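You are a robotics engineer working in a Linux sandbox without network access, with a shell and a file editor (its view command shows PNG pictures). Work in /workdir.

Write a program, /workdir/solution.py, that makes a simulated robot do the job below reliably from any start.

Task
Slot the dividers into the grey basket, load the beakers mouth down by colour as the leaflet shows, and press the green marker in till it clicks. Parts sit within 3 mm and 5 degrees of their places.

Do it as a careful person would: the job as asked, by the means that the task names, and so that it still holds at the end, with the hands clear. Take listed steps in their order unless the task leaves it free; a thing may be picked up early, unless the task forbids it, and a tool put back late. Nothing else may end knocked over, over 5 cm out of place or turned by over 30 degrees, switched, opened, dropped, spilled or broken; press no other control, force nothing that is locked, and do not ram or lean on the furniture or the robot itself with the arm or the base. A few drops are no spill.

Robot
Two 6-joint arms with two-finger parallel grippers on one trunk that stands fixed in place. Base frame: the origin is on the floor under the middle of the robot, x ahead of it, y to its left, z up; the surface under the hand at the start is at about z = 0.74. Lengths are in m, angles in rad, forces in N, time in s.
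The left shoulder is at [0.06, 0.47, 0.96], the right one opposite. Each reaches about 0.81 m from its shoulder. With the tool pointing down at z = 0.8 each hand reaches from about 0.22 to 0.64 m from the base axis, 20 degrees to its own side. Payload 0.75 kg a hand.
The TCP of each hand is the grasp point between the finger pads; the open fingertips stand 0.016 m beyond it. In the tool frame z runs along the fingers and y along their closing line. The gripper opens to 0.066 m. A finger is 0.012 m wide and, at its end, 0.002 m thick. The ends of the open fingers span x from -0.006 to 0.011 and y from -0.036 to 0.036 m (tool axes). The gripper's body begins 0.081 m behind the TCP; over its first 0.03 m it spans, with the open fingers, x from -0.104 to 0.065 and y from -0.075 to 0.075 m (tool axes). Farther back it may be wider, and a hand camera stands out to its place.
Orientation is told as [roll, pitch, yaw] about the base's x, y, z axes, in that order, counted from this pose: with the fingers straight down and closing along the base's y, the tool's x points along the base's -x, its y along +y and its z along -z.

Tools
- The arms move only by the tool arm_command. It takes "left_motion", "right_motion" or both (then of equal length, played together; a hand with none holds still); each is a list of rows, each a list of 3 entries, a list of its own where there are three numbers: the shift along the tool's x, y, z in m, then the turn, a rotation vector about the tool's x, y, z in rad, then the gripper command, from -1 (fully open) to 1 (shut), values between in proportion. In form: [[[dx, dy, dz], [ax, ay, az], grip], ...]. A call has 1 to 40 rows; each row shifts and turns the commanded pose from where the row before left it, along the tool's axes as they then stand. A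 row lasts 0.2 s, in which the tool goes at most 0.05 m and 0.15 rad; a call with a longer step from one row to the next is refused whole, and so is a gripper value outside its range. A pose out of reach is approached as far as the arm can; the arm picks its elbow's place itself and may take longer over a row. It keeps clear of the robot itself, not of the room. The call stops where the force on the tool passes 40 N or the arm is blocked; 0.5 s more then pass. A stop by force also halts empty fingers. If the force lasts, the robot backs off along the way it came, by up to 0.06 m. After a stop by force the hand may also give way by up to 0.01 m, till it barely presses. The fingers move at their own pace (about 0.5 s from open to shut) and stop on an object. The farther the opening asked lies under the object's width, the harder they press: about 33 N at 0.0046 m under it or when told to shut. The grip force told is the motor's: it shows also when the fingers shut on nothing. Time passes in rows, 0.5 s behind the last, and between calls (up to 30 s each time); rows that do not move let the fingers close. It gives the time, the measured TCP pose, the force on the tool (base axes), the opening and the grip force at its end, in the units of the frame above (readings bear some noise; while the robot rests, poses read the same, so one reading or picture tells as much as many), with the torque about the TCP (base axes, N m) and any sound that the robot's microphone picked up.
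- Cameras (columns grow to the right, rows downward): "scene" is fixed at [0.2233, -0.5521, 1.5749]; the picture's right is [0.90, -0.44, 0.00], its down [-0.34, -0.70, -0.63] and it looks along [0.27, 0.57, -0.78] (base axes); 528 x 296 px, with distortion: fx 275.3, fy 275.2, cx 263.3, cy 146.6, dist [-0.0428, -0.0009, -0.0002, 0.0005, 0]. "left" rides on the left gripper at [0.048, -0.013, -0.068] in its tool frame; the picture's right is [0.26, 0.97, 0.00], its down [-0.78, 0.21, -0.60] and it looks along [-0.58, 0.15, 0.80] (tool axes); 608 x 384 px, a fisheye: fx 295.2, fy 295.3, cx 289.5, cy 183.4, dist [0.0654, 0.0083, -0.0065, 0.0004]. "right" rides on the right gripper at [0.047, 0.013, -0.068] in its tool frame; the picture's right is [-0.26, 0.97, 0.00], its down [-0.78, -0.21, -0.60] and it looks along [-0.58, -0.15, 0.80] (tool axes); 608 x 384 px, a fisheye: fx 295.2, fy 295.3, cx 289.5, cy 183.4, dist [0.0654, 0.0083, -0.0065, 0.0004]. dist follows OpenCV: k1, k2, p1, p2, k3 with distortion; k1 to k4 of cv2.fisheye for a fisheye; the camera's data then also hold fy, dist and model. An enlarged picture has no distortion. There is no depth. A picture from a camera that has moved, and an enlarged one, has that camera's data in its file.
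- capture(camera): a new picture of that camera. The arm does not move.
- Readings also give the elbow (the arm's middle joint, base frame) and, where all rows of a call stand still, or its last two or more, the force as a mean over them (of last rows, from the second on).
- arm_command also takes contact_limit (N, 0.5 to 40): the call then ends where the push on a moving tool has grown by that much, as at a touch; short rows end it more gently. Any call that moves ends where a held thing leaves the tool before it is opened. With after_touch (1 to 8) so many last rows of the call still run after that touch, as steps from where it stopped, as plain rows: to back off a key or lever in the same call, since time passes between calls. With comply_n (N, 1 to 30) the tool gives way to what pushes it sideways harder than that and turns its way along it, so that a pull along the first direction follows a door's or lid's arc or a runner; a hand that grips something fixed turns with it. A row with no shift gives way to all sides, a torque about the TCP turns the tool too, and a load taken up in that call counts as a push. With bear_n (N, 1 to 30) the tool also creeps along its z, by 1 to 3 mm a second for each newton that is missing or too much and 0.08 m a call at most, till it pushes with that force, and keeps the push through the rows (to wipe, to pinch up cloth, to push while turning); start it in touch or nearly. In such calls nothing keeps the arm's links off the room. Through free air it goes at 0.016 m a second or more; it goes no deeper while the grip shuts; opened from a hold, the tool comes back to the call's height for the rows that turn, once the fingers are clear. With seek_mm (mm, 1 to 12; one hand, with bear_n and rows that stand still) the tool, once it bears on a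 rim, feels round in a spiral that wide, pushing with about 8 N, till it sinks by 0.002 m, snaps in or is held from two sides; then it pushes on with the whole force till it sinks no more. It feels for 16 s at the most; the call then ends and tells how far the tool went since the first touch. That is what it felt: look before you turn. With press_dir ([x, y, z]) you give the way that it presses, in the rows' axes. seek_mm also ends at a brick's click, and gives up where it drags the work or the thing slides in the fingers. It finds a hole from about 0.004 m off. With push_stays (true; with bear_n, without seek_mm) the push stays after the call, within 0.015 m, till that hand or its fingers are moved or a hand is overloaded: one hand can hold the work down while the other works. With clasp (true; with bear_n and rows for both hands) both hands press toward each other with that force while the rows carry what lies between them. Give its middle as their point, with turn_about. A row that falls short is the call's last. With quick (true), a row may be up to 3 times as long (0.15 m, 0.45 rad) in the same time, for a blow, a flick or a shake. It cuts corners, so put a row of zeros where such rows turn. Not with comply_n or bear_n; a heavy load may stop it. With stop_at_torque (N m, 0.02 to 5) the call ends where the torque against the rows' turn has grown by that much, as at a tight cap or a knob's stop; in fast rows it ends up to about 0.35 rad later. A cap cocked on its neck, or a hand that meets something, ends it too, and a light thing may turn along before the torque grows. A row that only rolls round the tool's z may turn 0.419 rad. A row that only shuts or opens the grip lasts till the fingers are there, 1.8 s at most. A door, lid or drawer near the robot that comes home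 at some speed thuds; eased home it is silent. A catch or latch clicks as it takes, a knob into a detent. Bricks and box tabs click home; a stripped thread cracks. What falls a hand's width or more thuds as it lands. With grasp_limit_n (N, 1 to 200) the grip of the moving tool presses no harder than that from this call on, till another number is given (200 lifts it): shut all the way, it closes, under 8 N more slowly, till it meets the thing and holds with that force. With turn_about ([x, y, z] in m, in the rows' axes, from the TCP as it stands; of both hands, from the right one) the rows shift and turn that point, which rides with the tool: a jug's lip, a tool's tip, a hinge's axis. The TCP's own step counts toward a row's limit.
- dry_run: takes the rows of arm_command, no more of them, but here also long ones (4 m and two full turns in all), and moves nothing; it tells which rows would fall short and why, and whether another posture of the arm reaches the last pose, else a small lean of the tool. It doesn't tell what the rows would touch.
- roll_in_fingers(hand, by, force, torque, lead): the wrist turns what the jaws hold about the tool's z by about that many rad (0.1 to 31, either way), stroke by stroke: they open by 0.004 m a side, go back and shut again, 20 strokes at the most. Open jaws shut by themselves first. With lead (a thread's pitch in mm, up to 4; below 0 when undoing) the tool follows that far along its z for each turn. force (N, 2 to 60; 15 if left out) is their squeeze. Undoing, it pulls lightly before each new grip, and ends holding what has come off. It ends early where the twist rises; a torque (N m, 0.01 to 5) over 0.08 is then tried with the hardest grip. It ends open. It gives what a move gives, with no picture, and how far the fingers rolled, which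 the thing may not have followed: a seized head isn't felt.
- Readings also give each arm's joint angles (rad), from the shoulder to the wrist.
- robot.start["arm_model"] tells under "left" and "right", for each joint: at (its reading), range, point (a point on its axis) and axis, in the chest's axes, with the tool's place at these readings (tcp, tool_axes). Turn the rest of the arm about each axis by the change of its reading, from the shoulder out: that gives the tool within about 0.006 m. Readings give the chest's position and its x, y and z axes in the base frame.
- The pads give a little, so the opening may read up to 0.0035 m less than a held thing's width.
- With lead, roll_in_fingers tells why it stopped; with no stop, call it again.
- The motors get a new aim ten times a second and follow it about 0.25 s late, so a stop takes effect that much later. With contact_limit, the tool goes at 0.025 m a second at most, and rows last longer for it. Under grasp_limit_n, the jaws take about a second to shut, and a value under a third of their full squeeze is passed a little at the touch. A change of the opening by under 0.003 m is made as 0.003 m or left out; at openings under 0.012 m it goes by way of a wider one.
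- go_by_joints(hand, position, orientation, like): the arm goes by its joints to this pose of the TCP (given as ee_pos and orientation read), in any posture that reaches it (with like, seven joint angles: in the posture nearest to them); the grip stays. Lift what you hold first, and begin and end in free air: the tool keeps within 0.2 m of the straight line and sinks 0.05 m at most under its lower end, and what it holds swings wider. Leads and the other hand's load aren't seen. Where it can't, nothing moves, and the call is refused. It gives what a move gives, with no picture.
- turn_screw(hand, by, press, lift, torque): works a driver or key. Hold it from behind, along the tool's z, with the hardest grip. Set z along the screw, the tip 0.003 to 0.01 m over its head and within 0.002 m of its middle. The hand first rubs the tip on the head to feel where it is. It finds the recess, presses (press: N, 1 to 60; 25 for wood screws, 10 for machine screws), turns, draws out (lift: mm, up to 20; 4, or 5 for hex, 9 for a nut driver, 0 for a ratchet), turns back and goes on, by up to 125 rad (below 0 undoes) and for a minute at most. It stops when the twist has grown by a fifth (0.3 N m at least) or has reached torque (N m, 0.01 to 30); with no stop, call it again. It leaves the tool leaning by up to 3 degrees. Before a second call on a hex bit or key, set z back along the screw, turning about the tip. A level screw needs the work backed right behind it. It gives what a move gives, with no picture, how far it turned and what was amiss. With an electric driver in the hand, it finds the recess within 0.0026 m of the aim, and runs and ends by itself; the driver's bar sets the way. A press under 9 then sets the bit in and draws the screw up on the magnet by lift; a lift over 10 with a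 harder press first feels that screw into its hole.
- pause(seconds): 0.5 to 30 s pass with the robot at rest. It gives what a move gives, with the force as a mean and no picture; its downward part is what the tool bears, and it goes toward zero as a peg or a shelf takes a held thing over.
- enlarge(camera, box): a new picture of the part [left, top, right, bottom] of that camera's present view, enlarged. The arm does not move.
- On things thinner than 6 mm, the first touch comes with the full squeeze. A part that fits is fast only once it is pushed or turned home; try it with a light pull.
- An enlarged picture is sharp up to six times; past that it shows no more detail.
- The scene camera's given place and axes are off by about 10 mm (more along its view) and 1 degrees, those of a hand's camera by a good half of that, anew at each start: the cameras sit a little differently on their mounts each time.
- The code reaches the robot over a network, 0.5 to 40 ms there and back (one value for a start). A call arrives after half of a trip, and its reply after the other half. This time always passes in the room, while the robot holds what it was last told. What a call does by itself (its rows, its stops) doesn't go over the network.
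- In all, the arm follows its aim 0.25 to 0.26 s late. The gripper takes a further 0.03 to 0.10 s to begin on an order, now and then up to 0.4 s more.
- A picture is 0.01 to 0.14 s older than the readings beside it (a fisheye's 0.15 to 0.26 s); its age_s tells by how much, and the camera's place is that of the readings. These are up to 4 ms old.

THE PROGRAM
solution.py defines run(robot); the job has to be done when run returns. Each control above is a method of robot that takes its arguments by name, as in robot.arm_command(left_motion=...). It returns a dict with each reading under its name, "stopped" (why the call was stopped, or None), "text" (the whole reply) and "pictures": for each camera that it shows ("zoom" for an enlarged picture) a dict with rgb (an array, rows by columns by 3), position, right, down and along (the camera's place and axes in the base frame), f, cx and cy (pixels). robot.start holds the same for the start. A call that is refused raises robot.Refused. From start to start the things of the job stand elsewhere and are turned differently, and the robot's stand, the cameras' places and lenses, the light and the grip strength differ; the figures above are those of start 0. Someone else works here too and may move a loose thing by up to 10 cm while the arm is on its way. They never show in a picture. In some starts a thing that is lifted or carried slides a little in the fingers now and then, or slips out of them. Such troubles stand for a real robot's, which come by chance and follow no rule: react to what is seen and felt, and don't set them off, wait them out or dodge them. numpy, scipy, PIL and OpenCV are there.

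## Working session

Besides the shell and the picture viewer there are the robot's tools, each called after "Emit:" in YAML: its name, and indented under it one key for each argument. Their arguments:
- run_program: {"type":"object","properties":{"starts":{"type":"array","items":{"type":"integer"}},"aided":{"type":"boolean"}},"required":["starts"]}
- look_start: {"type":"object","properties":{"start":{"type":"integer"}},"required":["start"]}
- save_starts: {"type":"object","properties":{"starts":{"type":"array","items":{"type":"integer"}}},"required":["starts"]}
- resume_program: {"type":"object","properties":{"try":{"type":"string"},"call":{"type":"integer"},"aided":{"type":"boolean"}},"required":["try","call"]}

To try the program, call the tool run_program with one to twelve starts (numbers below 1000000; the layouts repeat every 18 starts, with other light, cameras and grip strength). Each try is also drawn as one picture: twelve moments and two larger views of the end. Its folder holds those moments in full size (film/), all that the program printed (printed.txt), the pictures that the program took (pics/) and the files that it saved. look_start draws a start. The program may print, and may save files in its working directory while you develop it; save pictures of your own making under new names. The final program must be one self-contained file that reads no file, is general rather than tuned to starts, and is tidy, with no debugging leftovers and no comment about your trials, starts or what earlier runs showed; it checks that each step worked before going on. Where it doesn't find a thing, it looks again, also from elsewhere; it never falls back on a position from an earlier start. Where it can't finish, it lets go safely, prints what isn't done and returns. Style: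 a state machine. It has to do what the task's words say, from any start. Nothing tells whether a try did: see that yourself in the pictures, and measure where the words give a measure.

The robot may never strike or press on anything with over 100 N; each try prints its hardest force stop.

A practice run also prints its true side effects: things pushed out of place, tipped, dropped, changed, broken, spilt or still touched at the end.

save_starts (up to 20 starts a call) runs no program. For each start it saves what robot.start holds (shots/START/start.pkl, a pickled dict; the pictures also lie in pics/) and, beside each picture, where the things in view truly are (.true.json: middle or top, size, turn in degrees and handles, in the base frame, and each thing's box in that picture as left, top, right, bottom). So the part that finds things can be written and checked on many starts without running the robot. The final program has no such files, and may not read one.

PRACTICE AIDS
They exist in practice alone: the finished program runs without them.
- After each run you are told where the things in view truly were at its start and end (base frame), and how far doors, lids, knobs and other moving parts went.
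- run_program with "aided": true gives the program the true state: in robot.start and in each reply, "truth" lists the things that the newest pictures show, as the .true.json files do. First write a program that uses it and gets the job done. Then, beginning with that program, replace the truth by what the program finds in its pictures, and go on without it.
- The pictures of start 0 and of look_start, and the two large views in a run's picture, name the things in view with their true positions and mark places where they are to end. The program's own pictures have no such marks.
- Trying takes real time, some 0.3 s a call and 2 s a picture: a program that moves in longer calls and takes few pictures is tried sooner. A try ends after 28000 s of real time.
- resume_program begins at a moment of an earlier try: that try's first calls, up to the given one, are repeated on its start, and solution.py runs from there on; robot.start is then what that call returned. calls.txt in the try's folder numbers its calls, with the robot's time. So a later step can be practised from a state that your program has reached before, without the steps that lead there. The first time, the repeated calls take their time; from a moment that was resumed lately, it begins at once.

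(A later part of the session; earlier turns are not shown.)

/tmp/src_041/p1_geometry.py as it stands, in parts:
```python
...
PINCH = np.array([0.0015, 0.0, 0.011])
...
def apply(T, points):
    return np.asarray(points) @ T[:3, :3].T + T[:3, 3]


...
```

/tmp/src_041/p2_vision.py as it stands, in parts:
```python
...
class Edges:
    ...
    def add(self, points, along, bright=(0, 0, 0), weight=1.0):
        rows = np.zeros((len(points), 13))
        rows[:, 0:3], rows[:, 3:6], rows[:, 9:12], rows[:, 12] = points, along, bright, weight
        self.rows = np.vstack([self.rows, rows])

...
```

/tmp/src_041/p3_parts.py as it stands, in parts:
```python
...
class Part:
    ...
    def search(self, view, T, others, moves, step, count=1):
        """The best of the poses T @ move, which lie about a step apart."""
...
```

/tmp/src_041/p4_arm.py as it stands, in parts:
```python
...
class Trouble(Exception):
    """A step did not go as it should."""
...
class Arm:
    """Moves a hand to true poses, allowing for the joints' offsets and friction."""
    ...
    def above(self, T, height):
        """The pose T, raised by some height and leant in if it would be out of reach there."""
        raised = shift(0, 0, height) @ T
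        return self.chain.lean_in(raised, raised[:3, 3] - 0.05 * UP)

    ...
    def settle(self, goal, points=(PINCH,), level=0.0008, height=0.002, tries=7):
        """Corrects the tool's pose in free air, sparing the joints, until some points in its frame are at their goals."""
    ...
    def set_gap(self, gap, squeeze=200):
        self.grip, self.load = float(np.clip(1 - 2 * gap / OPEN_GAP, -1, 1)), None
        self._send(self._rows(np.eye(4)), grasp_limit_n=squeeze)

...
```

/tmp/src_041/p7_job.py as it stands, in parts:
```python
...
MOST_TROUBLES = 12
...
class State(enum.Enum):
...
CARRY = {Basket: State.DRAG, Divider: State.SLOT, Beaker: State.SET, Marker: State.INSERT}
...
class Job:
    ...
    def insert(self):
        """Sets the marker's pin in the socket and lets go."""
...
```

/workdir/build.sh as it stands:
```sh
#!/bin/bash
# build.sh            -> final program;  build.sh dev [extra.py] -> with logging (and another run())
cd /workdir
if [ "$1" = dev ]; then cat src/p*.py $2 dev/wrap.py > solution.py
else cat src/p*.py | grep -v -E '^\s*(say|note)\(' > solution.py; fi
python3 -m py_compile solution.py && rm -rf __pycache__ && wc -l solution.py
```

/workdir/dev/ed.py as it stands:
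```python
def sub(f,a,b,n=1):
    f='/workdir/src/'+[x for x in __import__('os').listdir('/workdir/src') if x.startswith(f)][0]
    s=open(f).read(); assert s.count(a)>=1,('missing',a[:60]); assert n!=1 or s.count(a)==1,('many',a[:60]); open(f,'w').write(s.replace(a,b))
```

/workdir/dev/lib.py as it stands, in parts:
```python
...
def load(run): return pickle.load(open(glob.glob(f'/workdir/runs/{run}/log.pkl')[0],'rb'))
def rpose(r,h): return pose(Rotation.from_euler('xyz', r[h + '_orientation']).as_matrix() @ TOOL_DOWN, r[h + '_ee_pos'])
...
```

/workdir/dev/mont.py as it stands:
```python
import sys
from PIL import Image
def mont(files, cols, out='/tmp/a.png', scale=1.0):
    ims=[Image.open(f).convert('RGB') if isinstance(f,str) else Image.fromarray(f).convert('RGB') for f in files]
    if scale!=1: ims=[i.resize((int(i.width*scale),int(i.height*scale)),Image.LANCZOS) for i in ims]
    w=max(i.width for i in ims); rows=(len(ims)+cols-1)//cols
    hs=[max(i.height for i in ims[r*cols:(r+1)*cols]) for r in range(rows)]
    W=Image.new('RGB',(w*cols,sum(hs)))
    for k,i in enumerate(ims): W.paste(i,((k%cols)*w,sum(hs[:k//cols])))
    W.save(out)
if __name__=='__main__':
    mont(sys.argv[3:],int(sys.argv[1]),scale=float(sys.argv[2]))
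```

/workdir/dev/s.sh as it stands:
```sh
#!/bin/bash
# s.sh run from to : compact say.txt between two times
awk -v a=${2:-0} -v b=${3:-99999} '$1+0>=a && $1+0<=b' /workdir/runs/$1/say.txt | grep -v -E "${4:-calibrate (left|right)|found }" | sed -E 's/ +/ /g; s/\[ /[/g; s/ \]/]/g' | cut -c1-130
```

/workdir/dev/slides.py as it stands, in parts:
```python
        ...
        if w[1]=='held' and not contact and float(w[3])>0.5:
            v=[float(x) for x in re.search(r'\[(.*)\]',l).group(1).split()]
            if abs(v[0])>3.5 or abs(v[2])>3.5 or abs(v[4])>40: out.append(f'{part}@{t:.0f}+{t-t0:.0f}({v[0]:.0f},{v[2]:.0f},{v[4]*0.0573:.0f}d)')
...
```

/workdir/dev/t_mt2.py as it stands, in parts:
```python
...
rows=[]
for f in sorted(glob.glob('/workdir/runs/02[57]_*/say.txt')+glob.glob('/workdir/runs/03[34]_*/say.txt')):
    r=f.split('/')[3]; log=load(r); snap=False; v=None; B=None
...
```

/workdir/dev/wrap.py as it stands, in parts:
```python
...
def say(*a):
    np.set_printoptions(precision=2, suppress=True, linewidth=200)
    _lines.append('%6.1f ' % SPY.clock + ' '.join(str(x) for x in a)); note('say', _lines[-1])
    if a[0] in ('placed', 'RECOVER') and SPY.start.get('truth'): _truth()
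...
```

```bash
cd /workdir && dev/s.sh 044_start216 728 795; echo; dev/s.sh 044_start217 575 670; cat > /tmp/q.py <<'E'
import sys; sys.path.insert(0,'/workdir/dev')
from lib import *
for run,t0,t1,side in (('044_start216',735,770,'left'),('044_start217',580,600,'right')):
    log=load(run)
    for e in log:
        if e[0]=='call' and t0<e[3].get('clock',0)<t1:
            r=e[3]; T=rpose(r,side)
            print('%.1f'%r['clock'],e[1][:5],list(e[2].values()),T[:3,3]*1e3,'tilt %.2f'%np.arccos(-T[2,2]),'gap %.1f'%(1e3*r[side+'_finger_gap']),np.array(r[side+'_joint angles'])[[0,1,3,4,5,6]],r[side+'_ft_force'])
E
python3 /tmp/q.py
```

```text
 728.5 basket left 0.83 380 [0.19 0.74 -0.67 -0.51 0.28 2.05]
 728.5 sight blue beaker 0.92 133 [1. 1.] [1.14 0.37 0. 0. 0. 0.] True
 728.5 placed blue beaker [1.2 0.] True
 728.5 CHOOSE
 728.5 move left blue beaker from [328.9 -162.45 740.] to [556.81 26.39 746.] final tilt 0.50
 728.5 PICK
 736.4 sight red beaker 0.03 1 [0.96 0.91] [12.59 -0.1 0. 0. 0. -0.] False
 737.9 sight blue beaker 0.94 116 [1. 1.] [-2.74 2.06 0. 0. 0. -0.03] True
 741.4 settle 2 [-0.56 -0.39 -2.5]
 743.9 settle 1 [-0.51 0.54 -1.69]
 745.3 gap 47.199999999999996 [-0.2 0.64 -1.69 -1.46 3.18 1.57]
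 746.8 SET
 758.0 basket left 0.00 0 [0. 0. 0. 0. 0. 0.]
 759.2 basket right 0.67 356 [-0.91 0.51 -1.56 0.59 3.72 -0.14]
 760.4 basket right 0.85 560 [-0.52 -0.13 -0.88 0.67 4.39 0.93] closer
 760.4 held left 0.84 77 [-0.38 -0.11 2.77 -11.31 -10.34 -0.]
 767.2 settle 3 [-0.79 0.4 -1.08]
 768.3 basket left 0.00 0 [0. 0. 0. 0. 0. 0.]
 769.5 basket right 0.71 332 [-0.55 0.16 -1.22 0.5 1.68 1.33]
 770.7 basket right 0.87 526 [-0.53 -0.23 -0.59 0.29 3.98 1.58] closer
 770.7 held left 1.00 91 [0.18 0.08 -0.02 -2.01 4.06 0.]
 775.3 settle 1 [0.79 1.03 1.91]
 783.4 settle 7 [0.6 1.09 1.22]
 783.4 down [0.6 1.09 1.22 6.92 3.74 -1.46]
 784.3 CHECK
 794.7 basket left 0.84 192 [-0.01 0.33 -0.79 -1.7 0.77 0.09]
 794.7 sight red beaker 0.00 0 [0. 0.] [0. 0. 0. 0. 0. -0.] False
 794.7 sight blue beaker 0.90 113 [1. 1.] [1.66 0.14 0. 0. 0. 0.] True
 794.7 placed blue beaker [1.67 0.] True
 794.7 CHOOSE
 794.7 move right yellow beaker from [309.85 -246.54 740.] to [320. -62.48 740.] tilt 0.00
 794.7 PICK

 575.0 basket right 0.82 501 [0.19 0.43 0.34 1.85 -3.48 -0.46]
 575.0 sight yellow beaker 0.05 2 [1. 1.] [11.06 -7.14 0. 0. 0. 0.] False
 575.0 sight yellow beaker 0.06 2 [1. 1.] [0.3 0.74 0. 0. 0. 0.] False
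 575.0 sight blue beaker 0.84 135 [1. 1.] [0.91 -0.82 0. 0. 0. -0.] True
 575.0 placed blue beaker [1.23 0.] True
 575.0 CHOOSE
 575.0 move right blue beaker from [721.31 -348.48 740.] to [343.71 99.11 746.] final tilt 0.45
 575.0 PICK
 585.5 sight blue beaker 0.96 149 [1. 1.] [-0.24 -0.96 0. 0. 0. -0.] True
 586.6 settle 0 [-0.28 -1.74 -4.57]
 594.6 settle 7 [-2.45 0.4 -5.9]
 594.6 TROUBLE the right hand cannot get round the blue beaker 
 594.6 RECOVER
 607.5 basket left 0.73 498 [-0.13 -0.01 -0.61 -0.46 -3.47 -0.15]
 607.5 sight red beaker 0.00 0 [1. 1.] [-0. 0. 0. 0. 0. 0.] False
 607.5 CHOOSE
 607.5 move right blue beaker from [721.06 -349.44 740.] to [343.76 99. 746.] final tilt 0.50
 607.5 PICK
 620.5 sight blue beaker 0.94 132 [1. 1.] [-0.02 -0.08 0. 0. 0. 0.01] True
 623.7 settle 2 [0.1 -1.72 -0.57]
 627.0 settle 2 [0.28 -0.41 0.15]
 628.2 gap 46.9 [2.59 0.66 3.69 5.13 -9.52 0.57]
 629.9 SET
 643.0 basket right 0.85 205 [0.15 -1.39 -0.11 -2.3 -1.08 -4.11]
 643.0 held right 0.99 105 [-1.58 0.12 -1.91 2.81 2.45 -4.11]
 643.0 sight blue beaker 0.10 2 [0. 0.] [0.17 -0.12 0. 0. 0. -0.] False
 643.0 sight blue beaker 0.07 3 [0. 0.] [0.66 -0.3 0. 0. 0. 0.] False
 643.0 sight blue beaker 0.00 0 [0. 0.] [0. 0. 0. 0. 0. -0.] False
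 648.4 settle 2 [-1.53 -0.06 -1.71]
 649.4 basket right 0.82 186 [-0.13 -0.56 -0.04 -3.22 -1.76 -2.36]
 649.4 held right 1.00 106 [0.08 0.1 -0.03 -3.23 -3.28 -2.38]
 652.4 settle 0 [-0.03 -0.03 -0.72]
 658.3 settle 5 [-0.48 0.47 0.05]
 658.3 down [-0.48 0.47 0.05 3.06 -1.51 3.37]
 659.2 CHECK
 669.3 basket right 0.89 441 [0.24 -1.18 0.23 -0.83 -0.96 -0.15]
 669.3 sight blue beaker 0.89 111 [1. 1.] [0.53 -0.66 0. 0. 0. -0.] True
 669.3 placed blue beaker [0.85 0.] True
 669.3 CHOOSE
 669.3 move right yellow beaker from [416.57 -285.29 740.] to [451.47 -26.88 746.] final tilt 0.10
 669.3 PICK
735.4 arm_c [6] [ 331.3 -160.5  883.3] tilt 0.51 gap 62.0 [1.15 1.05 0.52 0.05 1.07 0.04] [0.7, -1.2, 0.9]
736.4 pause [0.5] [ 331.3 -160.4  882.8] tilt 0.51 gap 62.0 [1.15 1.05 0.52 0.05 1.07 0.04] [0.2, -1.4, 1.8]
737.9 pause [0.5] [ 331.3 -160.4  882.1] tilt 0.51 gap 62.0 [1.15 1.05 0.52 0.05 1.07 0.04] [0.0, -0.8, 1.4]
739.5 arm_c [4] [ 324.8 -152.5  840. ] tilt 0.49 gap 62.0 [1.16 1.02 0.71 0.05 0.92 0.04] [3.4, -5.6, 0.5]
740.5 arm_c [2] [ 329.3 -157.2  862.1] tilt 0.52 gap 62.0 [1.15 1.   0.68 0.05 0.93 0.05] [1.1, -2.4, -1.4]
741.4 arm_c [2] [ 328.6 -155.8  858.3] tilt 0.52 gap 62.0 [1.15 1.   0.69 0.05 0.93 0.04] [1.2, -1.6, 0.8]
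743.0 arm_c [5] [ 329.1 -157.2  830.5] tilt 0.51 gap 62.0 [1.15 1.05 0.69 0.05 0.89 0.05] [-1.4, 3.4, 0.9]
743.9 arm_c [2] [ 328.9 -156.8  827.5] tilt 0.51 gap 62.0 [1.15 1.05 0.7  0.05 0.88 0.05] [0.0, -2.4, 1.1]
745.3 arm_c [1, 20] [ 328.6 -156.9  827.5] tilt 0.51 gap 47.2 [1.16 1.05 0.7  0.05 0.88 0.04] [-2.6, 6.3, 1.4]
746.8 arm_c [5] [ 327.7 -156.3  848.9] tilt 0.50 gap 47.2 [1.15 1.03 0.67 0.06 0.94 0.04] [-0.1, -0.7, -2.4]
749.2 arm_c [9] [ 327.9 -153.   968.6] tilt 0.55 gap 47.2 [1.15 0.94 0.46 0.05 1.19 0.05] [4.8, -8.6, 0.2]
752.0 arm_c [11] [557.   29.7 960.7] tilt 0.51 gap 47.2 [ 0.68  0.9   0.56  0.15  1.2  -0.14] [4.9, -5.1, -0.6]
753.1 arm_c [3] [553.9  30.7 943.3] tilt 0.52 gap 47.2 [ 0.69  0.85  0.71  0.15  1.08 -0.15] [7.4, -6.7, 0.4]
757.0 arm_c [16] [553.3  30.8 944. ] tilt 0.52 gap 47.2 [ 0.69  0.85  0.71  0.15  1.08 -0.15] [6.9, -4.4, 0.1]
758.0 pause [0.5] [553.2  30.7 944.2] tilt 0.52 gap 47.2 [ 0.69  0.85  0.72  0.15  1.08 -0.15] [6.3, -4.6, -0.4]
759.2 pause [0.5] [553.1  30.7 944.5] tilt 0.52 gap 47.2 [ 0.69  0.84  0.72  0.15  1.08 -0.15] [5.2, -3.9, 0.0]
760.4 pause [0.5] [553.   31.  944.8] tilt 0.52 gap 47.2 [ 0.69  0.84  0.72  0.15  1.08 -0.15] [5.7, -4.4, -0.7]
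762.5 arm_c [2] [555.6  30.1 947.8] tilt 0.51 gap 47.2 [ 0.69  0.87  0.65  0.13  1.13 -0.14] [-5.8, 4.4, -1.5]
764.4 arm_c [7] [555.2  30.8 890.2] tilt 0.51 gap 47.2 [ 0.69  0.89  0.81  0.14  0.95 -0.16] [0.0, 0.1, 1.6]
765.4 arm_c [2] [556.3  29.3 887.7] tilt 0.51 gap 47.2 [ 0.69  0.89  0.81  0.14  0.95 -0.16] [-4.8, 4.4, -0.5]
766.3 arm_c [2] [557.6  31.  888.4] tilt 0.51 gap 47.2 [ 0.69  0.9   0.81  0.13  0.95 -0.15] [0.9, 0.2, -3.0]
767.2 arm_c [2] [558.   30.  892.4] tilt 0.51 gap 47.2 [ 0.69  0.89  0.79  0.13  0.96 -0.15] [-1.5, 1.0, -2.3]
768.3 pause [0.5] [558.3  29.6 893.1] tilt 0.51 gap 47.2 [ 0.69  0.89  0.79  0.13  0.96 -0.15] [-1.0, 0.5, -1.5]
769.5 pause [0.5] [558.3  29.5 893.9] tilt 0.51 gap 47.2 [ 0.69  0.89  0.79  0.13  0.96 -0.15] [4.5, -2.5, -0.8]
581.4 arm_c [19] [ 720.8 -344.3  964.6] tilt 0.53 gap 61.6 [ 0.17  0.93  0.48  0.05  1.2  -0.03] [-7.4, -0.9, -1.1]
583.1 arm_c [6] [ 720.8 -345.   868.5] tilt 0.47 gap 61.6 [ 0.18  1.    0.66  0.04  1.02 -0.03] [5.3, 0.3, 0.0]
584.1 pause [0.5] [ 720.6 -344.9  868.4] tilt 0.47 gap 61.6 [ 0.18  1.    0.66  0.04  1.02 -0.03] [4.9, 0.7, 0.2]
585.5 pause [0.5] [ 720.5 -344.8  868.2] tilt 0.47 gap 61.6 [ 0.18  1.    0.66  0.04  1.02 -0.03] [4.2, 1.0, 0.4]
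586.6 arm_c [2] [ 724.1 -344.5  863.7] tilt 0.49 gap 61.6 [ 0.18  0.99  0.7   0.04  0.96 -0.03] [10.5, 2.2, -0.7]
588.1 arm_c [5] [ 725.4 -346.1  837.2] tilt 0.50 gap 61.6 [ 0.17  1.02  0.74  0.04  0.89 -0.03] [0.3, -0.2, 1.4]
589.0 arm_c [2] [ 725.3 -346.2  833.7] tilt 0.50 gap 61.6 [ 0.17  1.02  0.74  0.04  0.88 -0.03] [1.0, 0.0, 1.4]
590.0 arm_c [2] [ 723.3 -346.4  828.5] tilt 0.49 gap 61.6 [ 0.17  1.03  0.74  0.04  0.89 -0.03] [-1.1, -0.5, 1.5]
590.9 arm_c [2] [ 726.3 -345.9  834.5] tilt 0.50 gap 61.6 [ 0.17  1.02  0.73  0.04  0.89 -0.03] [-1.0, 0.1, -1.2]
591.8 arm_c [2] [ 722.6 -346.5  827.7] tilt 0.48 gap 61.6 [ 0.17  1.03  0.74  0.04  0.89 -0.03] [2.4, 0.9, 1.8]
592.8 arm_c [2] [ 727.2 -346.7  832.7] tilt 0.51 gap 61.6 [ 0.17  1.03  0.74  0.04  0.88 -0.03] [5.3, 1.4, 0.2]
593.7 arm_c [2] [ 723.1 -347.1  828. ] tilt 0.48 gap 61.6 [ 0.17  1.03  0.74  0.04  0.89 -0.03] [5.5, 1.3, -0.1]
594.6 arm_c [2] [ 726.4 -346.8  835. ] tilt 0.50 gap 61.6 [ 0.17  1.02  0.73  0.04  0.89 -0.03] [-5.8, -1.3, -0.3]
595.6 pause [0.5] [ 726.6 -346.7  835.4] tilt 0.50 gap 61.6 [ 0.17  1.02  0.73  0.04  0.89 -0.03] [-4.3, -2.5, -0.2]
596.6 pause [0.5] [ 726.7 -346.3  835.5] tilt 0.50 gap 61.6 [ 0.17  1.02  0.73  0.04  0.89 -0.03] [-4.7, -0.6, -0.5]
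599.2 arm_c [10] [ 723.  -347.2  964.3] tilt 0.54 gap 61.6 [ 0.17  0.93  0.5   0.04  1.18 -0.02] [1.5, -0.6, -0.9]
```

```bash
cd /workdir && ls runs/*/log.pkl | wc -l; ls runs/*/say.txt | wc -l; grep -H -B3 'stopped on its way' runs/0[34]*/say.txt | sed -E 's/ +/ /g; s#runs/##; s#/say.txt##' | cut -c1-220 | tail -n 40; echo; grep -h 'stopped' runs/0[234]*/say.txt | sed -E 's/^ *[0-9.]+ +//; s/[0-9.]+/N/g' | sort | uniq -c | sort -rn | cut -c1-200
```

```text
201
195

     38 TROUBLE the left arm was stopped on its way
     27 [right stopped in row N (right hand): the held thing left the tool; the commanded pose is now the measured one]
     11 [left_ stopped in row N (left hand): the held thing left the tool; the commanded pose is now the measured one]
      5 [right heard: thud | stopped in row N (right hand): the held thing left the tool; the commanded pose is now the measured one]
      5 [left_ heard: thud | stopped in row N (left hand): the held thing left the tool; the commanded pose is now the measured one]
      4 TROUBLE the right arm was stopped on its way
      1 [right stopped in row N (right hand): the force on the tool passed its limit at N N (the readings are from after the stop); the commanded pose is now the measured one]
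      1 [left_ stopped in row N (left hand): the force on the tool passed its limit at N N (the readings are from after the stop); the commanded pose is now the measured one]
      1 [left_ heard: thud, thud, thud | stopped in row N (left hand): the held thing left the tool; the commanded pose is now the measured one]
      1 [left_ heard: snap | stopped in row N (left hand): the force on the tool passed its limit at N N (the readings are from after the stop); the commanded pose is now the measured one]
```

```bash
cd /workdir && cat > /tmp/slips.py <<'E'
import sys,os,re; sys.path.insert(0,'/workdir/dev')
from lib import *
for f in sorted(glob.glob('/workdir/runs/0[2-4]*/log.pkl')):
    txt=open(f.replace('log.pkl','say.txt')).read()
    if 'left the tool' not in txt or '041_' in f: continue
    log=pickle.load(open(f,'rb'))
    for i,e in enumerate(log):
        if e[0]=='call' and 'left the tool' in e[3].get('text',''):
            side=list(e[2])[0].split('_')[0]; T=rpose(e[3],side)
            prev=next(x for x in log[i-1::-1] if x[0]=='call'); P=rpose(prev[3],side)
            says=[x[2] for x in log[i:] if x[0]=='note' and x[1]=='say'][:120]
            mv=next(x[2] for x in log[i::-1] if x[0]=='note' and x[1]=='say' and ' move ' in x[2])
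            name=re.search(r'move \w+ (\w+ \w+)',mv).group(1)
            nxt=next((s for s in says if 'found '+name in s or ('stray '+name.split()[0] in s)),'')
            m=re.search(r'\[(.*)\]',nxt); p=np.array(m.group(1).split(),float) if m else np.full(3,np.nan)
            lean=re.search(r'lean ([\d.]+)',nxt)
            pin=apply(T,PINCH)*1e3
            print(f.split('/')[-2][:13].ljust(13),name[:12].ljust(12),'at %4d %4d %4d'%tuple(pin),'tilt %.2f'%np.arccos(-T[2,2]),'went %4d %4d %4d'%tuple((T-P)[:3,3]*1e3),'gap %4.1f'%(1e3*e[3][side+'_finger_gap']),'rest %4.0f %4.0f'%tuple((p-pin)[:2]),'lean',lean.group(1) if lean else '-')
E
python3 /tmp/slips.py
```

```text
020_start42   red beaker   at  360    2  831 tilt 0.04 went   -1    0   22 gap 30.5 rest    4    0 lean -
020_start44   yellow beake at  291 -296  941 tilt 0.06 went    0    0  100 gap 24.3 rest  -28   29 lean -
020_start47   blue beaker  at  557    0  936 tilt 0.52 went  211  475  -62 gap 25.4 rest  102    2 lean -
021_start47   blue beaker  at  565   83  932 tilt 0.35 went   -2    3   85 gap 17.5 rest    1   12 lean -
021_start52   blue beaker  at  399 -367  922 tilt 0.04 went    0    0   83 gap 25.5 rest   -3   99 lean -
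021_start53   blue beaker  at  420 -233  908 tilt 0.30 went    0   -1   71 gap 24.2 rest  nan  nan lean -
023_start55   red beaker   at  391 -378  840 tilt 0.05 went    1    0   27 gap 38.6 rest   -9    2 lean 0.00
023_start61   blue beaker  at  567   46  845 tilt 0.40 went    0    0   28 gap 20.2 rest    2  -10 lean -
023_start63   red beaker   at  747 -192  914 tilt 0.85 went    0    0   79 gap 12.3 rest  -87  -30 lean 1.62
024_start66   blue beaker  at  435 -239  834 tilt 0.25 went    2   -2   25 gap 19.3 rest    4    5 lean 0.01
024_start67   red beaker   at  618  -96  839 tilt 0.44 went    0    0   23 gap 26.6 rest    2    8 lean 0.01
024_start67   red beaker   at  622  -95  841 tilt 0.51 went    0    0   29 gap 26.1 rest   -1    6 lean 0.01
024_start68   blue beaker  at  397  -35  901 tilt 0.20 went    0    1   65 gap  5.6 rest   -6  -18 lean -
024_start68   blue beaker  at  394  -37  939 tilt 0.21 went    0    0   99 gap  6.9 rest   -5  -12 lean 0.00
024_start75   red beaker   at  341 -425  918 tilt 0.04 went    0    0   80 gap 19.1 rest  -55   53 lean 1.59
024_start77   blue beaker  at  365 -169  906 tilt 0.06 went    0    0   72 gap 21.2 rest  -15   20 lean 0.01
024_start77   red beaker   at  539  143  907 tilt 0.13 went    1    0   69 gap  0.0 rest   -7   -2 lean -
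027_start110  blue beaker  at  459 -242  901 tilt 0.05 went   -1    0   63 gap 28.1 rest  -67   21 lean 1.61
027_start114  yellow beake at  562  -61  910 tilt 0.36 went    1    0   77 gap 15.1 rest  -37   26 lean 1.63
027_start120  red beaker   at  257    2  907 tilt 0.05 went   -1    1   66 gap  8.6 rest   29   33 lean 0.87
033_start114  red beaker   at  604 -174  949 tilt 0.26 went    0    0  120 gap  8.6 rest   44   31 lean 1.65
033_start177  black divide at  546  125  950 tilt 0.15 went  -75 -239    0 gap  0.0 rest  nan  nan lean -
033_start86   blue beaker  at  535 -364  925 tilt 0.27 went   -1   -1   89 gap  0.0 rest   15   12 lean 1.65
036_start1001 blue beaker  at  459 -327  837 tilt 0.23 went    1    0   28 gap 24.4 rest    1    1 lean 0.01
036_start1001 red beaker   at  293  -14  951 tilt 0.07 went    0    0  112 gap 11.6 rest  nan  nan lean -
036_start1005 red beaker   at  464   34  848 tilt 0.14 went    1   -2   30 gap  7.4 rest   -2    3 lean -
037_start1012 yellow beake at  317  -24  837 tilt 0.02 went    0   -2   24 gap  0.0 rest   -1   -2 lean -
037_start1018 blue beaker  at  300    4  832 tilt 0.28 went    1    0   25 gap 33.7 rest    2   -5 lean 0.00
037_start1018 yellow beake at  316  -34  926 tilt 0.02 went    1    0  -15 gap 27.5 rest    3   -6 lean -
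037_start1020 red beaker   at  334 -356  899 tilt 0.03 went    1    0   62 gap 18.5 rest    6   18 lean 0.01
039_start1026 blue beaker  at  330 -161  845 tilt 0.52 went    0   -2   32 gap  0.0 rest    1   -7 lean 0.01
039_start1028 red beaker   at  452    9  848 tilt 0.18 went   -2    0   23 gap  5.7 rest   -7    5 lean -
039_start1030 yellow beake at  320  -24  894 tilt 0.02 went    1   -2   61 gap 24.8 rest   -4   -8 lean -
039_start1030 red beaker   at  588 -147  933 tilt 0.23 went    0    0   97 gap  0.0 rest   17  -14 lean 0.00
039_start1034 yellow beake at  576 -153  901 tilt 0.32 went    0    1   64 gap  0.9 rest   28  -73 lean 1.64
042_start1062 red beaker   at  319 -339  950 tilt 0.05 went   -2   -1  112 gap 30.7 rest   19  -37 lean 0.01
042_start1064 yellow beake at  487 -376  844 tilt 0.39 went    3    1   29 gap 22.9 rest   -7   -5 lean 0.01
042_start1064 red beaker   at  349 -369  842 tilt 0.15 went    3    0   25 gap 10.4 rest   -9   -1 lean 0.01
042_start1064 red beaker   at  404 -180  945 tilt 0.13 went   59  184  -10 gap  0.0 rest  -10  -71 lean 0.00
044_start216  red beaker   at  407 -185  944 tilt 0.09 went   84  151   -5 gap 11.7 rest  -32  -62 lean 0.01
```

```bash
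cd /workdir && cat > /tmp/q.py <<'E'
import sys; sys.path.insert(0,'/workdir/dev')
from lib import *
log=load('044_start216')
for e in log:
    if e[0]=='call' and e[3].get('stopped'): print(repr(e[3]['stopped'])); print(e[3]['text'][-300:])
E
python3 /tmp/q.py; cat dev/x6.py; cat dev/x7.py | head -40; grep -l 'stopped on its way' runs/*/say.txt | tr '\n' ' '; sed -n 52,80p src/p7_job.py
```

```text
'stopped in row 7 (right hand): the held thing left the tool; the commanded pose is now the measured one'
-0.3802, 1.2311]
right joints allow a turn about the tool's z of: [2.967, -3.142]
chest position: [0.0, -0.0002, 0.9601]
chest axes: [[1.0, 0.0, 0.0], [0.0, 1.0, 0.0], [0.0, 0.0, 1.0]]
heard: thud
stopped in row 7 (right hand): the held thing left the tool; the commanded pose is now the measured one


# test harness: lets the first beaker of each colour fall, to practise standing it up again
_set_down = Job.set_down
_dropped = set()
def _dropping_set_down(self):
    scene, arm, part = self.scene, self.move.arm, self.move.part
    if part.colour in _dropped or (part.place[0] < 0.38 and not (part.colour != 'blue' and self.move.seat)) or abs(self.move.grasp[0, 2]) > 0.6:
        return _set_down(self)
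    _dropped.add(part.colour)
    rng = np.random.default_rng(int(abs(part.place[0]) * 1e5))
    if part.colour != 'blue' and self.move.seat:
        scene.travel(arm, self.move.end @ self.move.grasp, 0.11)
        arm.line(shift(0.022 * heading(np.array(rng.uniform(0, 6.3)))) @ arm.tool)
    else:
        arm.hoist(arm.tool, 0.025)
        for _ in range(50):
            goal = about(apply(arm.tool, PINCH), pose(rot(0.62 * heading(np.array(rng.uniform(0, 6.3)))))) @ arm.tool
            if arm.chain.slack(goal) > 0 and hand_room(goal[None], 0.06, [p for p in scene.parts if p is not part])[0] > 0.005:
                arm.line(goal); break
    say('TROUBLE', 'test drop')
    arm.grip = -1.0
    try:
        arm._send(arm._rows(np.eye(4)) * 3)
    except Trouble:
        pass
    arm.wait(1.0); arm.load = None
    self.last_seen = part.place; scene.things.remove(part)
    return State.RECOVER
Job.set_down = _dropping_set_down


# test harness: lets the first beaker of each colour fall, to practise standing it up again
_set_down = Job.set_down
_dropped = set()
def _dropping_set_down(self):
    scene, arm, part = self.scene, self.move.arm, self.move.part
    if part.colour in _dropped or (part.place[0] < 0.38 and not (part.colour != 'blue' and self.move.seat)) or abs(self.move.grasp[0, 2]) > 0.6:
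        return _set_down(self)
    _dropped.add(part.colour)
    rng = np.random.default_rng(int(abs(part.place[0]) * 1e5))
    if part.colour != 'blue' and self.move.seat:
        scene.travel(arm, self.move.end @ self.move.grasp, 0.11)
        arm.line(shift(0.022 * heading(np.array(rng.uniform(0, 6.3)))) @ arm.tool)
    else:
        arm.hoist(arm.tool, 0.025)
        for _ in range(50):
            goal = about(apply(arm.tool, PINCH), pose(rot(0.62 * heading(np.array(rng.uniform(0, 6.3)))))) @ arm.tool
            if arm.chain.slack(goal) > 0 and hand_room(goal[None], 0.06, [p for p in scene.parts if p is not part])[0] > 0.005:
                arm.line(goal); break
    say('TROUBLE', 'test drop')
    arm.grip = -1.0
    try:
        arm._send(arm._rows(np.eye(4)) * 3)
    except Trouble:
        pass
    arm.wait(1.0); arm.load = None
    self.last_seen = part.place; scene.things.remove(part)
    return State.RECOVER
Job.set_down = _dropping_set_down
_berth = Planner.berth
_refused = []
def _fussy_berth(self, arm, T, liked):
    if not self.scene.over_basket(T[:3, 3]):
        return None
    if isinstance(arm.load, Beaker) and not _refused:
        _refused.append(1); return None
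    return _berth(self, arm, T, liked)
Planner.berth = _fussy_berth
runs/012_start10/say.txt runs/012_start17/say.txt runs/012_start4/say.txt runs/018_start3/say.txt runs/022_start56/say.txt runs/024_start75/say.txt runs/027_start110/say.txt         self.robot, self.scene = robot, Scene(robot)
        self.planner = Planner(self.scene)
        self.move, self.inspected, self.counts = None, False, collections.Counter()
        self.last_seen = SCAN_SPOTS[0]

    def run(self):
        state = State.CALIBRATE
        while state is not State.DONE:
            say(state.name)
            try:
                state = getattr(self, state.value)()
            except Exception as trouble:
                say('TROUBLE', trouble, '' if isinstance(trouble, Trouble) else 'UNEXPECTED ' + __import__('traceback').format_exc())
                print(f'{state.name.lower()}: {trouble}')
                self.counts['troubles in a row'] += 1
                if state is State.PICK or state in CARRY.values():
                    self.move.arm.mishaps.append((self.move.start if state is State.PICK else self.move.end) @ self.move.grasp)
                if state is State.FINISH:
                    state = State.DONE
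                else:
                    state = State.RECOVER if self.counts['troubles in a row'] < MOST_TROUBLES else State.FINISH
        for seat in self.empty_seats():
            print(f'not done: a {seat.name} is not in its place')
        if self.scene.basket_home is not None and self.scene.basket_strayed():
            print('not done: the basket is not back where it stood')

    def seated(self, part):
        return not self.scene.is_held(part) and any(seat.holds(part, self.scene.basket) for seat in SEATS)
```

```bash
cd /workdir && python3 - <<'E'
import sys; sys.path.insert(0,'/workdir/dev')
from ed import sub
sub('p7', """                self.counts['troubles in a row'] += 1
                if state is State.PICK or state in CARRY.values():
                    self.move.arm.mishaps.append((self.move.start if state is State.PICK else self.move.end) @ self.move.grasp)
                if state is State.FINISH:
                    state = State.DONE
                else:
                    state = State.RECOVER if self.counts['troubles in a row'] < MOST_TROUBLES else State.FINISH
""", """                state = self.after_trouble(state)
""")
sub('p7', """    def seated(self, part):
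""", """    def after_trouble(self, state):
        \"\"\"The state that follows a trouble. A part whose lift was stopped may hang by its edge, so it is taken anew.\"\"\"
        self.counts['troubles in a row'] += 1
        if state is State.PICK or state in CARRY.values():
            self.move.arm.mishaps.append((self.move.start if state is State.PICK else self.move.end) @ self.move.grasp)
        if state is State.FINISH:
            return State.DONE
        if self.counts['troubles in a row'] >= MOST_TROUBLES:
            return State.FINISH
        return State.PUT_BACK if state is State.PICK and self.move.arm.holds else State.RECOVER

    def seated(self, part):
""")
sub('p7', "each state is a method that gives the next state, and any trouble leads to RECOVER.", "each state is a method that gives the next state, or else raises a trouble.")
E
cat > dev/x8.py <<'E'


# test harness: the first lift of each kind of part is stopped with the part caught again higher up
_hoist = Arm.hoist
_caught = set()
def _catching_hoist(self, T, height, step=0.012, **options):
    part = self.load
    if not (part and _sys._getframe(1).f_code.co_name == 'pick' and part.name not in _caught):
        return _hoist(self, T, height, step, **options)
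    _caught.add(part.name)
    up = 0.0135 if isinstance(part, Beaker) else 0.003
    self.set_gap(part.opening)
    _hoist(self, T, up, step)
    self.settle(self.above(T, up), height=0.001)
    self.set_gap(0, part.squeeze)
    self.load = part
    say('TROUBLE', 'test catch', self.gap)
    _hoist(self, T, 0.025, step, **options)
    raise Trouble('test: stopped')
Arm.hoist = _catching_hoist
E
./build.sh dev dev/x8.py
cat > /tmp/q.py <<'E'
import re,glob,numpy as np
for f in sorted(glob.glob('/workdir/runs/0[34]*/say.txt')):
    name=None
    for l in open(f):
        m=re.search(r' move \w+ (\w+ \w+)',l)
        if m: name=m.group(1); tot=np.zeros(6); told=False
        m=re.search(r'held (left|right) ([\d.]+) \d+ \[(.*)\]',l)
        if m and 'beaker' in name and float(m.group(2))>0.65:
            tot+=np.array(m.group(3).split(),float)
            if (tot[2]<-6 or abs(tot[4])>150) and not told: print(f.split('/')[-2],l.split()[0],tot.round(0)); told=True
E
python3 /tmp/q.py | tail -n 40
```

```text
2986 solution.py
033_start114 777.8 [-0.  0. -8. -2.  2.  2.]
033_start81 599.8 [  1.  -0. -14.  -6.  -1.   3.]
036_start1001 1608.9 [-0. -0. -7. -2.  7.  1.]
036_start1003 1036.2 [ -3.   0. -16.   0. -14.  -0.]
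036_start1010 641.6 [  0.  -0.  -6.   4. -27.   1.]
039_start1031 681.1 [ 1. -0. -7.  2. 12. -2.]
039_start1031 776.2 [ 0.  0. -7. -3.  9. -6.]
042_start1055 791.2 [  0.   0. -16.   2. -20.   1.]
042_start1064 966.1 [  3.  -0.  -8. -10.  26.   2.]
042_start1065 962.7 [ -1.   0.  -8.   9. -11.   2.]
```

Emit:
run_program:
  starts: [1066,1067,1068,1069,1070,1071]
  aided: true

```text
start 1066: the program ran to its end; ended at 1601 s after 1190 calls; force stops 0; side effects: none; picture: runs/045_start1066/film.png
truly, at the start (base frame, m): grey beaker basket middle [0.509, 0.138, 0.766], turned 172.0 degrees; long black divider middle [0.457, 0.449, 0.768], turned -80.0 degrees; short white divider middle [0.508, 0.458, 0.768], turned 100.0 degrees; long black divider middle [0.559, 0.467, 0.768], turned -80.0 degrees; short white divider middle [0.611, 0.477, 0.768], turned 100.0 degrees; blue beaker middle [0.378, -0.052, 0.784], turned 108.0 degrees; blue beaker middle [0.481, -0.139, 0.784], turned 90.0 degrees; blue beaker middle [0.693, -0.144, 0.784], turned 90.0 degrees; yellow beaker middle [0.311, -0.16, 0.784], turned 102.0 degrees; yellow beaker middle [0.508, -0.252, 0.784], turned 65.0 degrees; yellow beaker middle [0.575, -0.059, 0.784], turned 98.0 degrees; red beaker middle [0.393, -0.27, 0.784], turned 113.0 degrees; red beaker middle [0.478, -0.062, 0.784], turned 86.0 degrees; red beaker middle [0.59, -0.143, 0.784], turned 101.0 degrees; green marker middle [0.319, 0.339, 0.756], turned -105.0 degrees; marker block middle [0.319, 0.339, 0.747], turned -105.0 degrees
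truly, at the end (base frame, m): grey beaker basket middle [0.509, 0.136, 0.766], turned 172.0 degrees; long black divider middle [0.512, 0.158, 0.768], turned -7.0 degrees; short white divider middle [0.545, 0.119, 0.768], turned 83.0 degrees; long black divider middle [0.503, 0.089, 0.768], turned 173.0 degrees; short white divider middle [0.47, 0.128, 0.768], turned 83.0 degrees; blue beaker middle [0.573, 0.045, 0.79], turned 146.0 degrees; blue beaker middle [0.424, 0.063, 0.79], turned 115.0 degrees; blue beaker middle [0.498, 0.053, 0.79], turned 117.0 degrees; yellow beaker middle [0.581, 0.114, 0.79], turned 138.0 degrees; yellow beaker middle [0.507, 0.123, 0.79], turned 90.0 degrees; yellow beaker middle [0.433, 0.133, 0.79], turned 147.0 degrees; red beaker middle [0.516, 0.193, 0.79], turned 159.0 degrees; red beaker middle [0.59, 0.183, 0.79], turned 112.0 degrees; red beaker middle [0.442, 0.202, 0.79], turned 139.0 degrees; green marker middle [0.523, 0.245, 0.794], turned -122.0 degrees; marker block middle [0.318, 0.338, 0.747], turned -105.0 degrees
pick: test: stopped
pick: test: stopped
pick: test: stopped
pick: test: stopped
pick: test: stopped
pick: test: stopped

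start 1067: the program ran to its end; ended at 1624 s after 1179 calls; force stops 0; side effects: none; picture: runs/045_start1067/film.png
truly, at the start (base frame, m): grey beaker basket middle [0.499, 0.048, 0.766], turned -171.0 degrees; long black divider middle [0.494, 0.383, 0.768], turned -112.0 degrees; short white divider middle [0.542, 0.363, 0.768], turned 68.0 degrees; long black divider middle [0.59, 0.344, 0.768], turned -112.0 degrees; short white divider middle [0.638, 0.324, 0.768], turned 68.0 degrees; blue beaker middle [0.366, -0.167, 0.784], turned 83.0 degrees; blue beaker middle [0.471, -0.239, 0.784], turned 87.0 degrees; blue beaker middle [0.583, -0.379, 0.784], turned 70.0 degrees; yellow beaker middle [0.337, -0.253, 0.784], turned 76.0 degrees; yellow beaker middle [0.465, -0.377, 0.784], turned 84.0 degrees; yellow beaker middle [0.571, -0.167, 0.784], turned 90.0 degrees; red beaker middle [0.386, -0.352, 0.784], turned 82.0 degrees; red beaker middle [0.467, -0.156, 0.784], turned 116.0 degrees; red beaker middle [0.683, -0.25, 0.784], turned 105.0 degrees; green marker middle [0.307, 0.18, 0.756], turned -94.0 degrees; marker block middle [0.307, 0.18, 0.747], turned -94.0 degrees
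truly, at the end (base frame, m): grey beaker basket middle [0.482, 0.085, 0.766], turned -171.0 degrees; long black divider middle [0.49, 0.038, 0.768], turned -171.0 degrees; short white divider middle [0.447, 0.067, 0.768], turned -81.0 degrees; long black divider middle [0.479, 0.107, 0.768], turned -171.0 degrees; short white divider middle [0.521, 0.079, 0.768], turned -81.0 degrees; blue beaker middle [0.421, -0.007, 0.79], turned 92.0 degrees; blue beaker middle [0.569, 0.015, 0.79], turned 5.0 degrees; blue beaker middle [0.495, 0.004, 0.79], turned 102.0 degrees; yellow beaker middle [0.559, 0.084, 0.79], turned 108.0 degrees; yellow beaker middle [0.485, 0.073, 0.79], turned 149.0 degrees; yellow beaker middle [0.409, 0.062, 0.79], turned 121.0 degrees; red beaker middle [0.548, 0.153, 0.79], turned 167.0 degrees; red beaker middle [0.474, 0.142, 0.79], turned 170.0 degrees; red beaker middle [0.399, 0.13, 0.79], turned 159.0 degrees; green marker middle [0.465, 0.194, 0.795], turned -75.0 degrees; black filter handle middle [0.35, 0.7, 0.765], turned -90.0 degrees
pick: test: stopped
pick: test: stopped
pick: test: stopped
pick: test: stopped
pick: test: stopped
pick: test: stopped

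start 1068: the program ran to its end; ended at 1784 s after 1346 calls; force stops 0; side effects: none; picture: runs/045_start1068/film.png
truly, at the start (base frame, m): grey beaker basket middle [0.513, 0.161, 0.766], turned -156.0 degrees; long black divider middle [0.417, 0.459, 0.768], turned -83.0 degrees; short white divider middle [0.469, 0.465, 0.768], turned 97.0 degrees; long black divider middle [0.52, 0.472, 0.768], turned -83.0 degrees; short white divider middle [0.572, 0.478, 0.768], turned 97.0 degrees; blue beaker middle [0.308, -0.052, 0.784], turned 74.0 degrees; blue beaker middle [0.5, -0.154, 0.784], turned 83.0 degrees; blue beaker middle [0.563, -0.278, 0.784], turned 107.0 degrees; yellow beaker middle [0.369, -0.16, 0.784], turned 77.0 degrees; yellow beaker middle [0.466, -0.257, 0.784], turned 104.0 degrees; yellow beaker middle [0.563, -0.062, 0.784], turned 67.0 degrees; red beaker middle [0.383, -0.264, 0.784], turned 80.0 degrees; red beaker middle [0.474, -0.048, 0.784], turned 86.0 degrees; red beaker middle [0.605, -0.175, 0.784], turned 102.0 degrees; green marker middle [0.297, 0.299, 0.756], turned -85.0 degrees; marker block middle [0.297, 0.299, 0.747], turned -85.0 degrees
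truly, at the end (base frame, m): grey beaker basket middle [0.514, 0.16, 0.766], turned -156.0 degrees; long black divider middle [0.506, 0.18, 0.768], turned 23.0 degrees; short white divider middle [0.486, 0.134, 0.768], turned 114.0 degrees; long black divider middle [0.534, 0.116, 0.768], turned -156.0 degrees; short white divider middle [0.555, 0.163, 0.768], turned -66.0 degrees; blue beaker middle [0.617, 0.113, 0.79], turned 114.0 degrees; blue beaker middle [0.547, 0.084, 0.79], turned 129.0 degrees; blue beaker middle [0.479, 0.055, 0.79], turned 130.0 degrees; yellow beaker middle [0.589, 0.177, 0.79], turned 145.0 degrees; yellow beaker middle [0.518, 0.149, 0.79], turned 160.0 degrees; yellow beaker middle [0.45, 0.118, 0.79], turned 80.0 degrees; red beaker middle [0.491, 0.212, 0.79], turned 95.0 degrees; red beaker middle [0.56, 0.241, 0.79], turned 143.0 degrees; red beaker middle [0.422, 0.182, 0.79], turned 147.0 degrees; green marker middle [0.47, 0.261, 0.794], turned -74.0 degrees; divider stand middle [0.493, 0.468, 0.75], turned -83.0 degrees
pick: test: stopped
pick: test: stopped
pick: test: stopped
pick: test: stopped
pick: test: stopped
pick: test: stopped

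start 1069: the program ran to its end; ended at 1291 s after 763 calls; force stops 0; side effects: none; picture: runs/045_start1069/film.png
truly, at the start (base frame, m): grey beaker basket middle [0.524, 0.048, 0.766], turned -110.0 degrees; long black divider middle [0.426, 0.365, 0.768], turned -105.0 degrees; short white divider middle [0.476, 0.351, 0.768], turned 75.0 degrees; long black divider middle [0.527, 0.338, 0.768], turned -105.0 degrees; short white divider middle [0.577, 0.324, 0.768], turned 75.0 degrees; blue beaker middle [0.316, -0.143, 0.784], turned 112.0 degrees; blue beaker middle [0.466, -0.25, 0.784], turned 86.0 degrees; blue beaker middle [0.678, -0.263, 0.784], turned 76.0 degrees; yellow beaker middle [0.355, -0.234, 0.784], turned 86.0 degrees; yellow beaker middle [0.467, -0.371, 0.784], turned 74.0 degrees; yellow beaker middle [0.591, -0.164, 0.784], turned 77.0 degrees; red beaker middle [0.335, -0.359, 0.784], turned 100.0 degrees; red beaker middle [0.458, -0.161, 0.784], turned 104.0 degrees; red beaker middle [0.57, -0.297, 0.784], turned 79.0 degrees; green marker middle [0.321, 0.321, 0.756], turned -92.0 degrees; marker block middle [0.321, 0.321, 0.747], turned -92.0 degrees
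truly, at the end (base frame, m): grey beaker basket middle [0.49, 0.07, 0.766], turned -87.0 degrees; long black divider middle [0.468, 0.069, 0.768], turned -87.0 degrees; short white divider middle [0.475, 0.352, 0.768], turned 75.0 degrees; long black divider middle [0.553, 0.33, 0.756], turned -105.0 degrees; short white divider middle [0.577, 0.324, 0.768], turned 75.0 degrees; blue beaker middle [0.316, -0.143, 0.784], turned 112.0 degrees; blue beaker middle [0.466, -0.25, 0.784], turned 86.0 degrees; blue beaker middle [0.678, -0.263, 0.784], turned 76.0 degrees; yellow beaker middle [0.355, -0.234, 0.784], turned 86.0 degrees; yellow beaker middle [0.467, -0.371, 0.784], turned 74.0 degrees; red beaker middle [0.335, -0.359, 0.784], turned 100.0 degrees; red beaker middle [0.458, -0.161, 0.784], turned 104.0 degrees; red beaker middle [0.57, -0.297, 0.784], turned 79.0 degrees; green marker middle [0.321, 0.321, 0.756], turned -92.0 degrees; marker block middle [0.321, 0.321, 0.747], turned -92.0 degrees; divider stand middle [0.5, 0.345, 0.75], turned -105.0 degrees
pick: test: stopped
pick: the left hand has missed the black divider
pick: the left hand has missed the black divider
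pick: the left hand has missed the black divider
pick: the left hand has missed the black divider
pick: the left hand has missed the black divider
pick: the left hand has missed the black divider
pick: the left hand has missed the black divider
pick: the left hand has missed the black divider
pick: the left hand has missed the black divider
pick: the left hand has missed the black divider
pick: the left hand has missed the black divider
pick: the left hand has missed the black divider
pick: the left hand has missed the black divider
not done: a black divider is not in its place
not done: a white divider is not in its place
not done: a white divider is not in its place
not done: a blue beaker is not in its place
not done: a blue beaker is not in its place
not done: a blue beaker is not in its place
not done: a yellow beaker is not in its place
not done: a yellow beaker is not in its place
not done: a yellow beaker is not in its place
not done: a red beaker is not in its place
not done: a red beaker is not in its place
not done: a red beaker is not in its place
not done: a green marker is not in its place

start 1070: the program ran to its end; ended at 1632 s after 1198 calls; force stops 0; side effects: none; picture: runs/045_start1070/film.png
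truly, at the start (base frame, m): grey beaker basket middle [0.435, 0.04, 0.766], turned -98.0 degrees; long black divider middle [0.405, 0.312, 0.768], turned -82.0 degrees; short white divider middle [0.456, 0.319, 0.768], turned 98.0 degrees; long black divider middle [0.508, 0.326, 0.768], turned -82.0 degrees; short white divider middle [0.559, 0.334, 0.768], turned 98.0 degrees; blue beaker middle [0.344, -0.203, 0.784], turned 89.0 degrees; blue beaker middle [0.448, -0.285, 0.784], turned 81.0 degrees; blue beaker middle [0.535, -0.391, 0.784], turned 81.0 degrees; yellow beaker middle [0.293, -0.3, 0.784], turned 65.0 degrees; yellow beaker middle [0.413, -0.387, 0.784], turned 100.0 degrees; yellow beaker middle [0.577, -0.153, 0.784], turned 93.0 degrees; red beaker middle [0.326, -0.427, 0.784], turned 112.0 degrees; red beaker middle [0.468, -0.207, 0.784], turned 90.0 degrees; red beaker middle [0.546, -0.264, 0.784], turned 88.0 degrees; green marker middle [0.293, 0.222, 0.756], turned -70.0 degrees; marker block middle [0.293, 0.222, 0.747], turned -70.0 degrees
truly, at the end (base frame, m): grey beaker basket middle [0.436, 0.04, 0.766], turned -98.0 degrees; long black divider middle [0.484, 0.033, 0.768], turned -98.0 degrees; short white divider middle [0.444, 0.001, 0.768], turned 172.0 degrees; long black divider middle [0.414, 0.042, 0.768], turned -98.0 degrees; short white divider middle [0.454, 0.075, 0.768], turned 172.0 degrees; blue beaker middle [0.529, 0.103, 0.79], turned 152.0 degrees; blue beaker middle [0.509, -0.045, 0.79], turned 108.0 degrees; blue beaker middle [0.519, 0.029, 0.79], turned 108.0 degrees; yellow beaker middle [0.459, 0.112, 0.79], turned 104.0 degrees; yellow beaker middle [0.44, -0.036, 0.79], turned 123.0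 degrees; yellow beaker middle [0.449, 0.038, 0.79], turned 108.0 degrees; red beaker middle [0.37, -0.028, 0.79], turned 164.0 degrees; red beaker middle [0.379, 0.047, 0.79], turned 122.0 degrees; red beaker middle [0.39, 0.121, 0.79], turned 126.0 degrees; green marker middle [0.327, 0.054, 0.795], turned -64.0 degrees; steel baffle middle [0.465, 0.581, 0.749], turned -90.0 degrees
pick: test: stopped
pick: test: stopped
pick: test: stopped
pick: test: stopped
pick: test: stopped
pick: the red beaker has left the right hand
pick: test: stopped

start 1071: the program ran to its end; ended at 1756 s after 1282 calls; force stops 0; side effects: none; picture: runs/045_start1071/film.png
truly, at the start (base frame, m): grey beaker basket middle [0.529, 0.044, 0.766], turned 161.0 degrees; long black divider middle [0.545, 0.354, 0.768], turned -82.0 degrees; short white divider middle [0.597, 0.361, 0.768], turned 98.0 degrees; long black divider middle [0.648, 0.369, 0.768], turned -82.0 degrees; short white divider middle [0.7, 0.376, 0.768], turned 98.0 degrees; blue beaker middle [0.362, -0.162, 0.784], turned 106.0 degrees; blue beaker middle [0.525, -0.247, 0.784], turned 119.0 degrees; blue beaker middle [0.693, -0.323, 0.784], turned 87.0 degrees; yellow beaker middle [0.404, -0.246, 0.784], turned 83.0 degrees; yellow beaker middle [0.551, -0.364, 0.784], turned 106.0 degrees; yellow beaker middle [0.627, -0.172, 0.784], turned 93.0 degrees; red beaker middle [0.429, -0.389, 0.784], turned 97.0 degrees; red beaker middle [0.531, -0.155, 0.784], turned 90.0 degrees; red beaker middle [0.75, -0.197, 0.784], turned 93.0 degrees; green marker middle [0.442, 0.291, 0.756], turned -111.0 degrees; marker block middle [0.442, 0.291, 0.747], turned -111.0 degrees
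truly, at the end (base frame, m): grey beaker basket middle [0.495, 0.074, 0.766], turned 178.0 degrees; long black divider middle [0.496, 0.096, 0.768], turned -2.0 degrees; short white divider middle [0.458, 0.061, 0.768], turned 88.0 degrees; long black divider middle [0.494, 0.026, 0.768], turned -2.0 degrees; short white divider middle [0.532, 0.059, 0.768], turned 88.0 degrees; blue beaker middle [0.417, -0.007, 0.79], turned 115.0 degrees; blue beaker middle [0.493, -0.009, 0.79], turned 140.0 degrees; blue beaker middle [0.566, -0.01, 0.79], turned 106.0 degrees; yellow beaker middle [0.569, 0.059, 0.79], turned 148.0 degrees; yellow beaker middle [0.419, 0.063, 0.79], turned 149.0 degrees; yellow beaker middle [0.494, 0.061, 0.79], turned 125.0 degrees; red beaker middle [0.497, 0.132, 0.79], turned 140.0 degrees; red beaker middle [0.421, 0.132, 0.79], turned 78.0 degrees; red beaker middle [0.572, 0.128, 0.79], turned 34.0 degrees; green marker middle [0.498, 0.184, 0.795], turned -124.0 degrees; marker block middle [0.445, 0.289, 0.747], turned -111.0 degrees
pick: test: stopped
pick: test: stopped
pick: test: stopped
pick: test: stopped
pick: test: stopped
pick: test: stopped
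```

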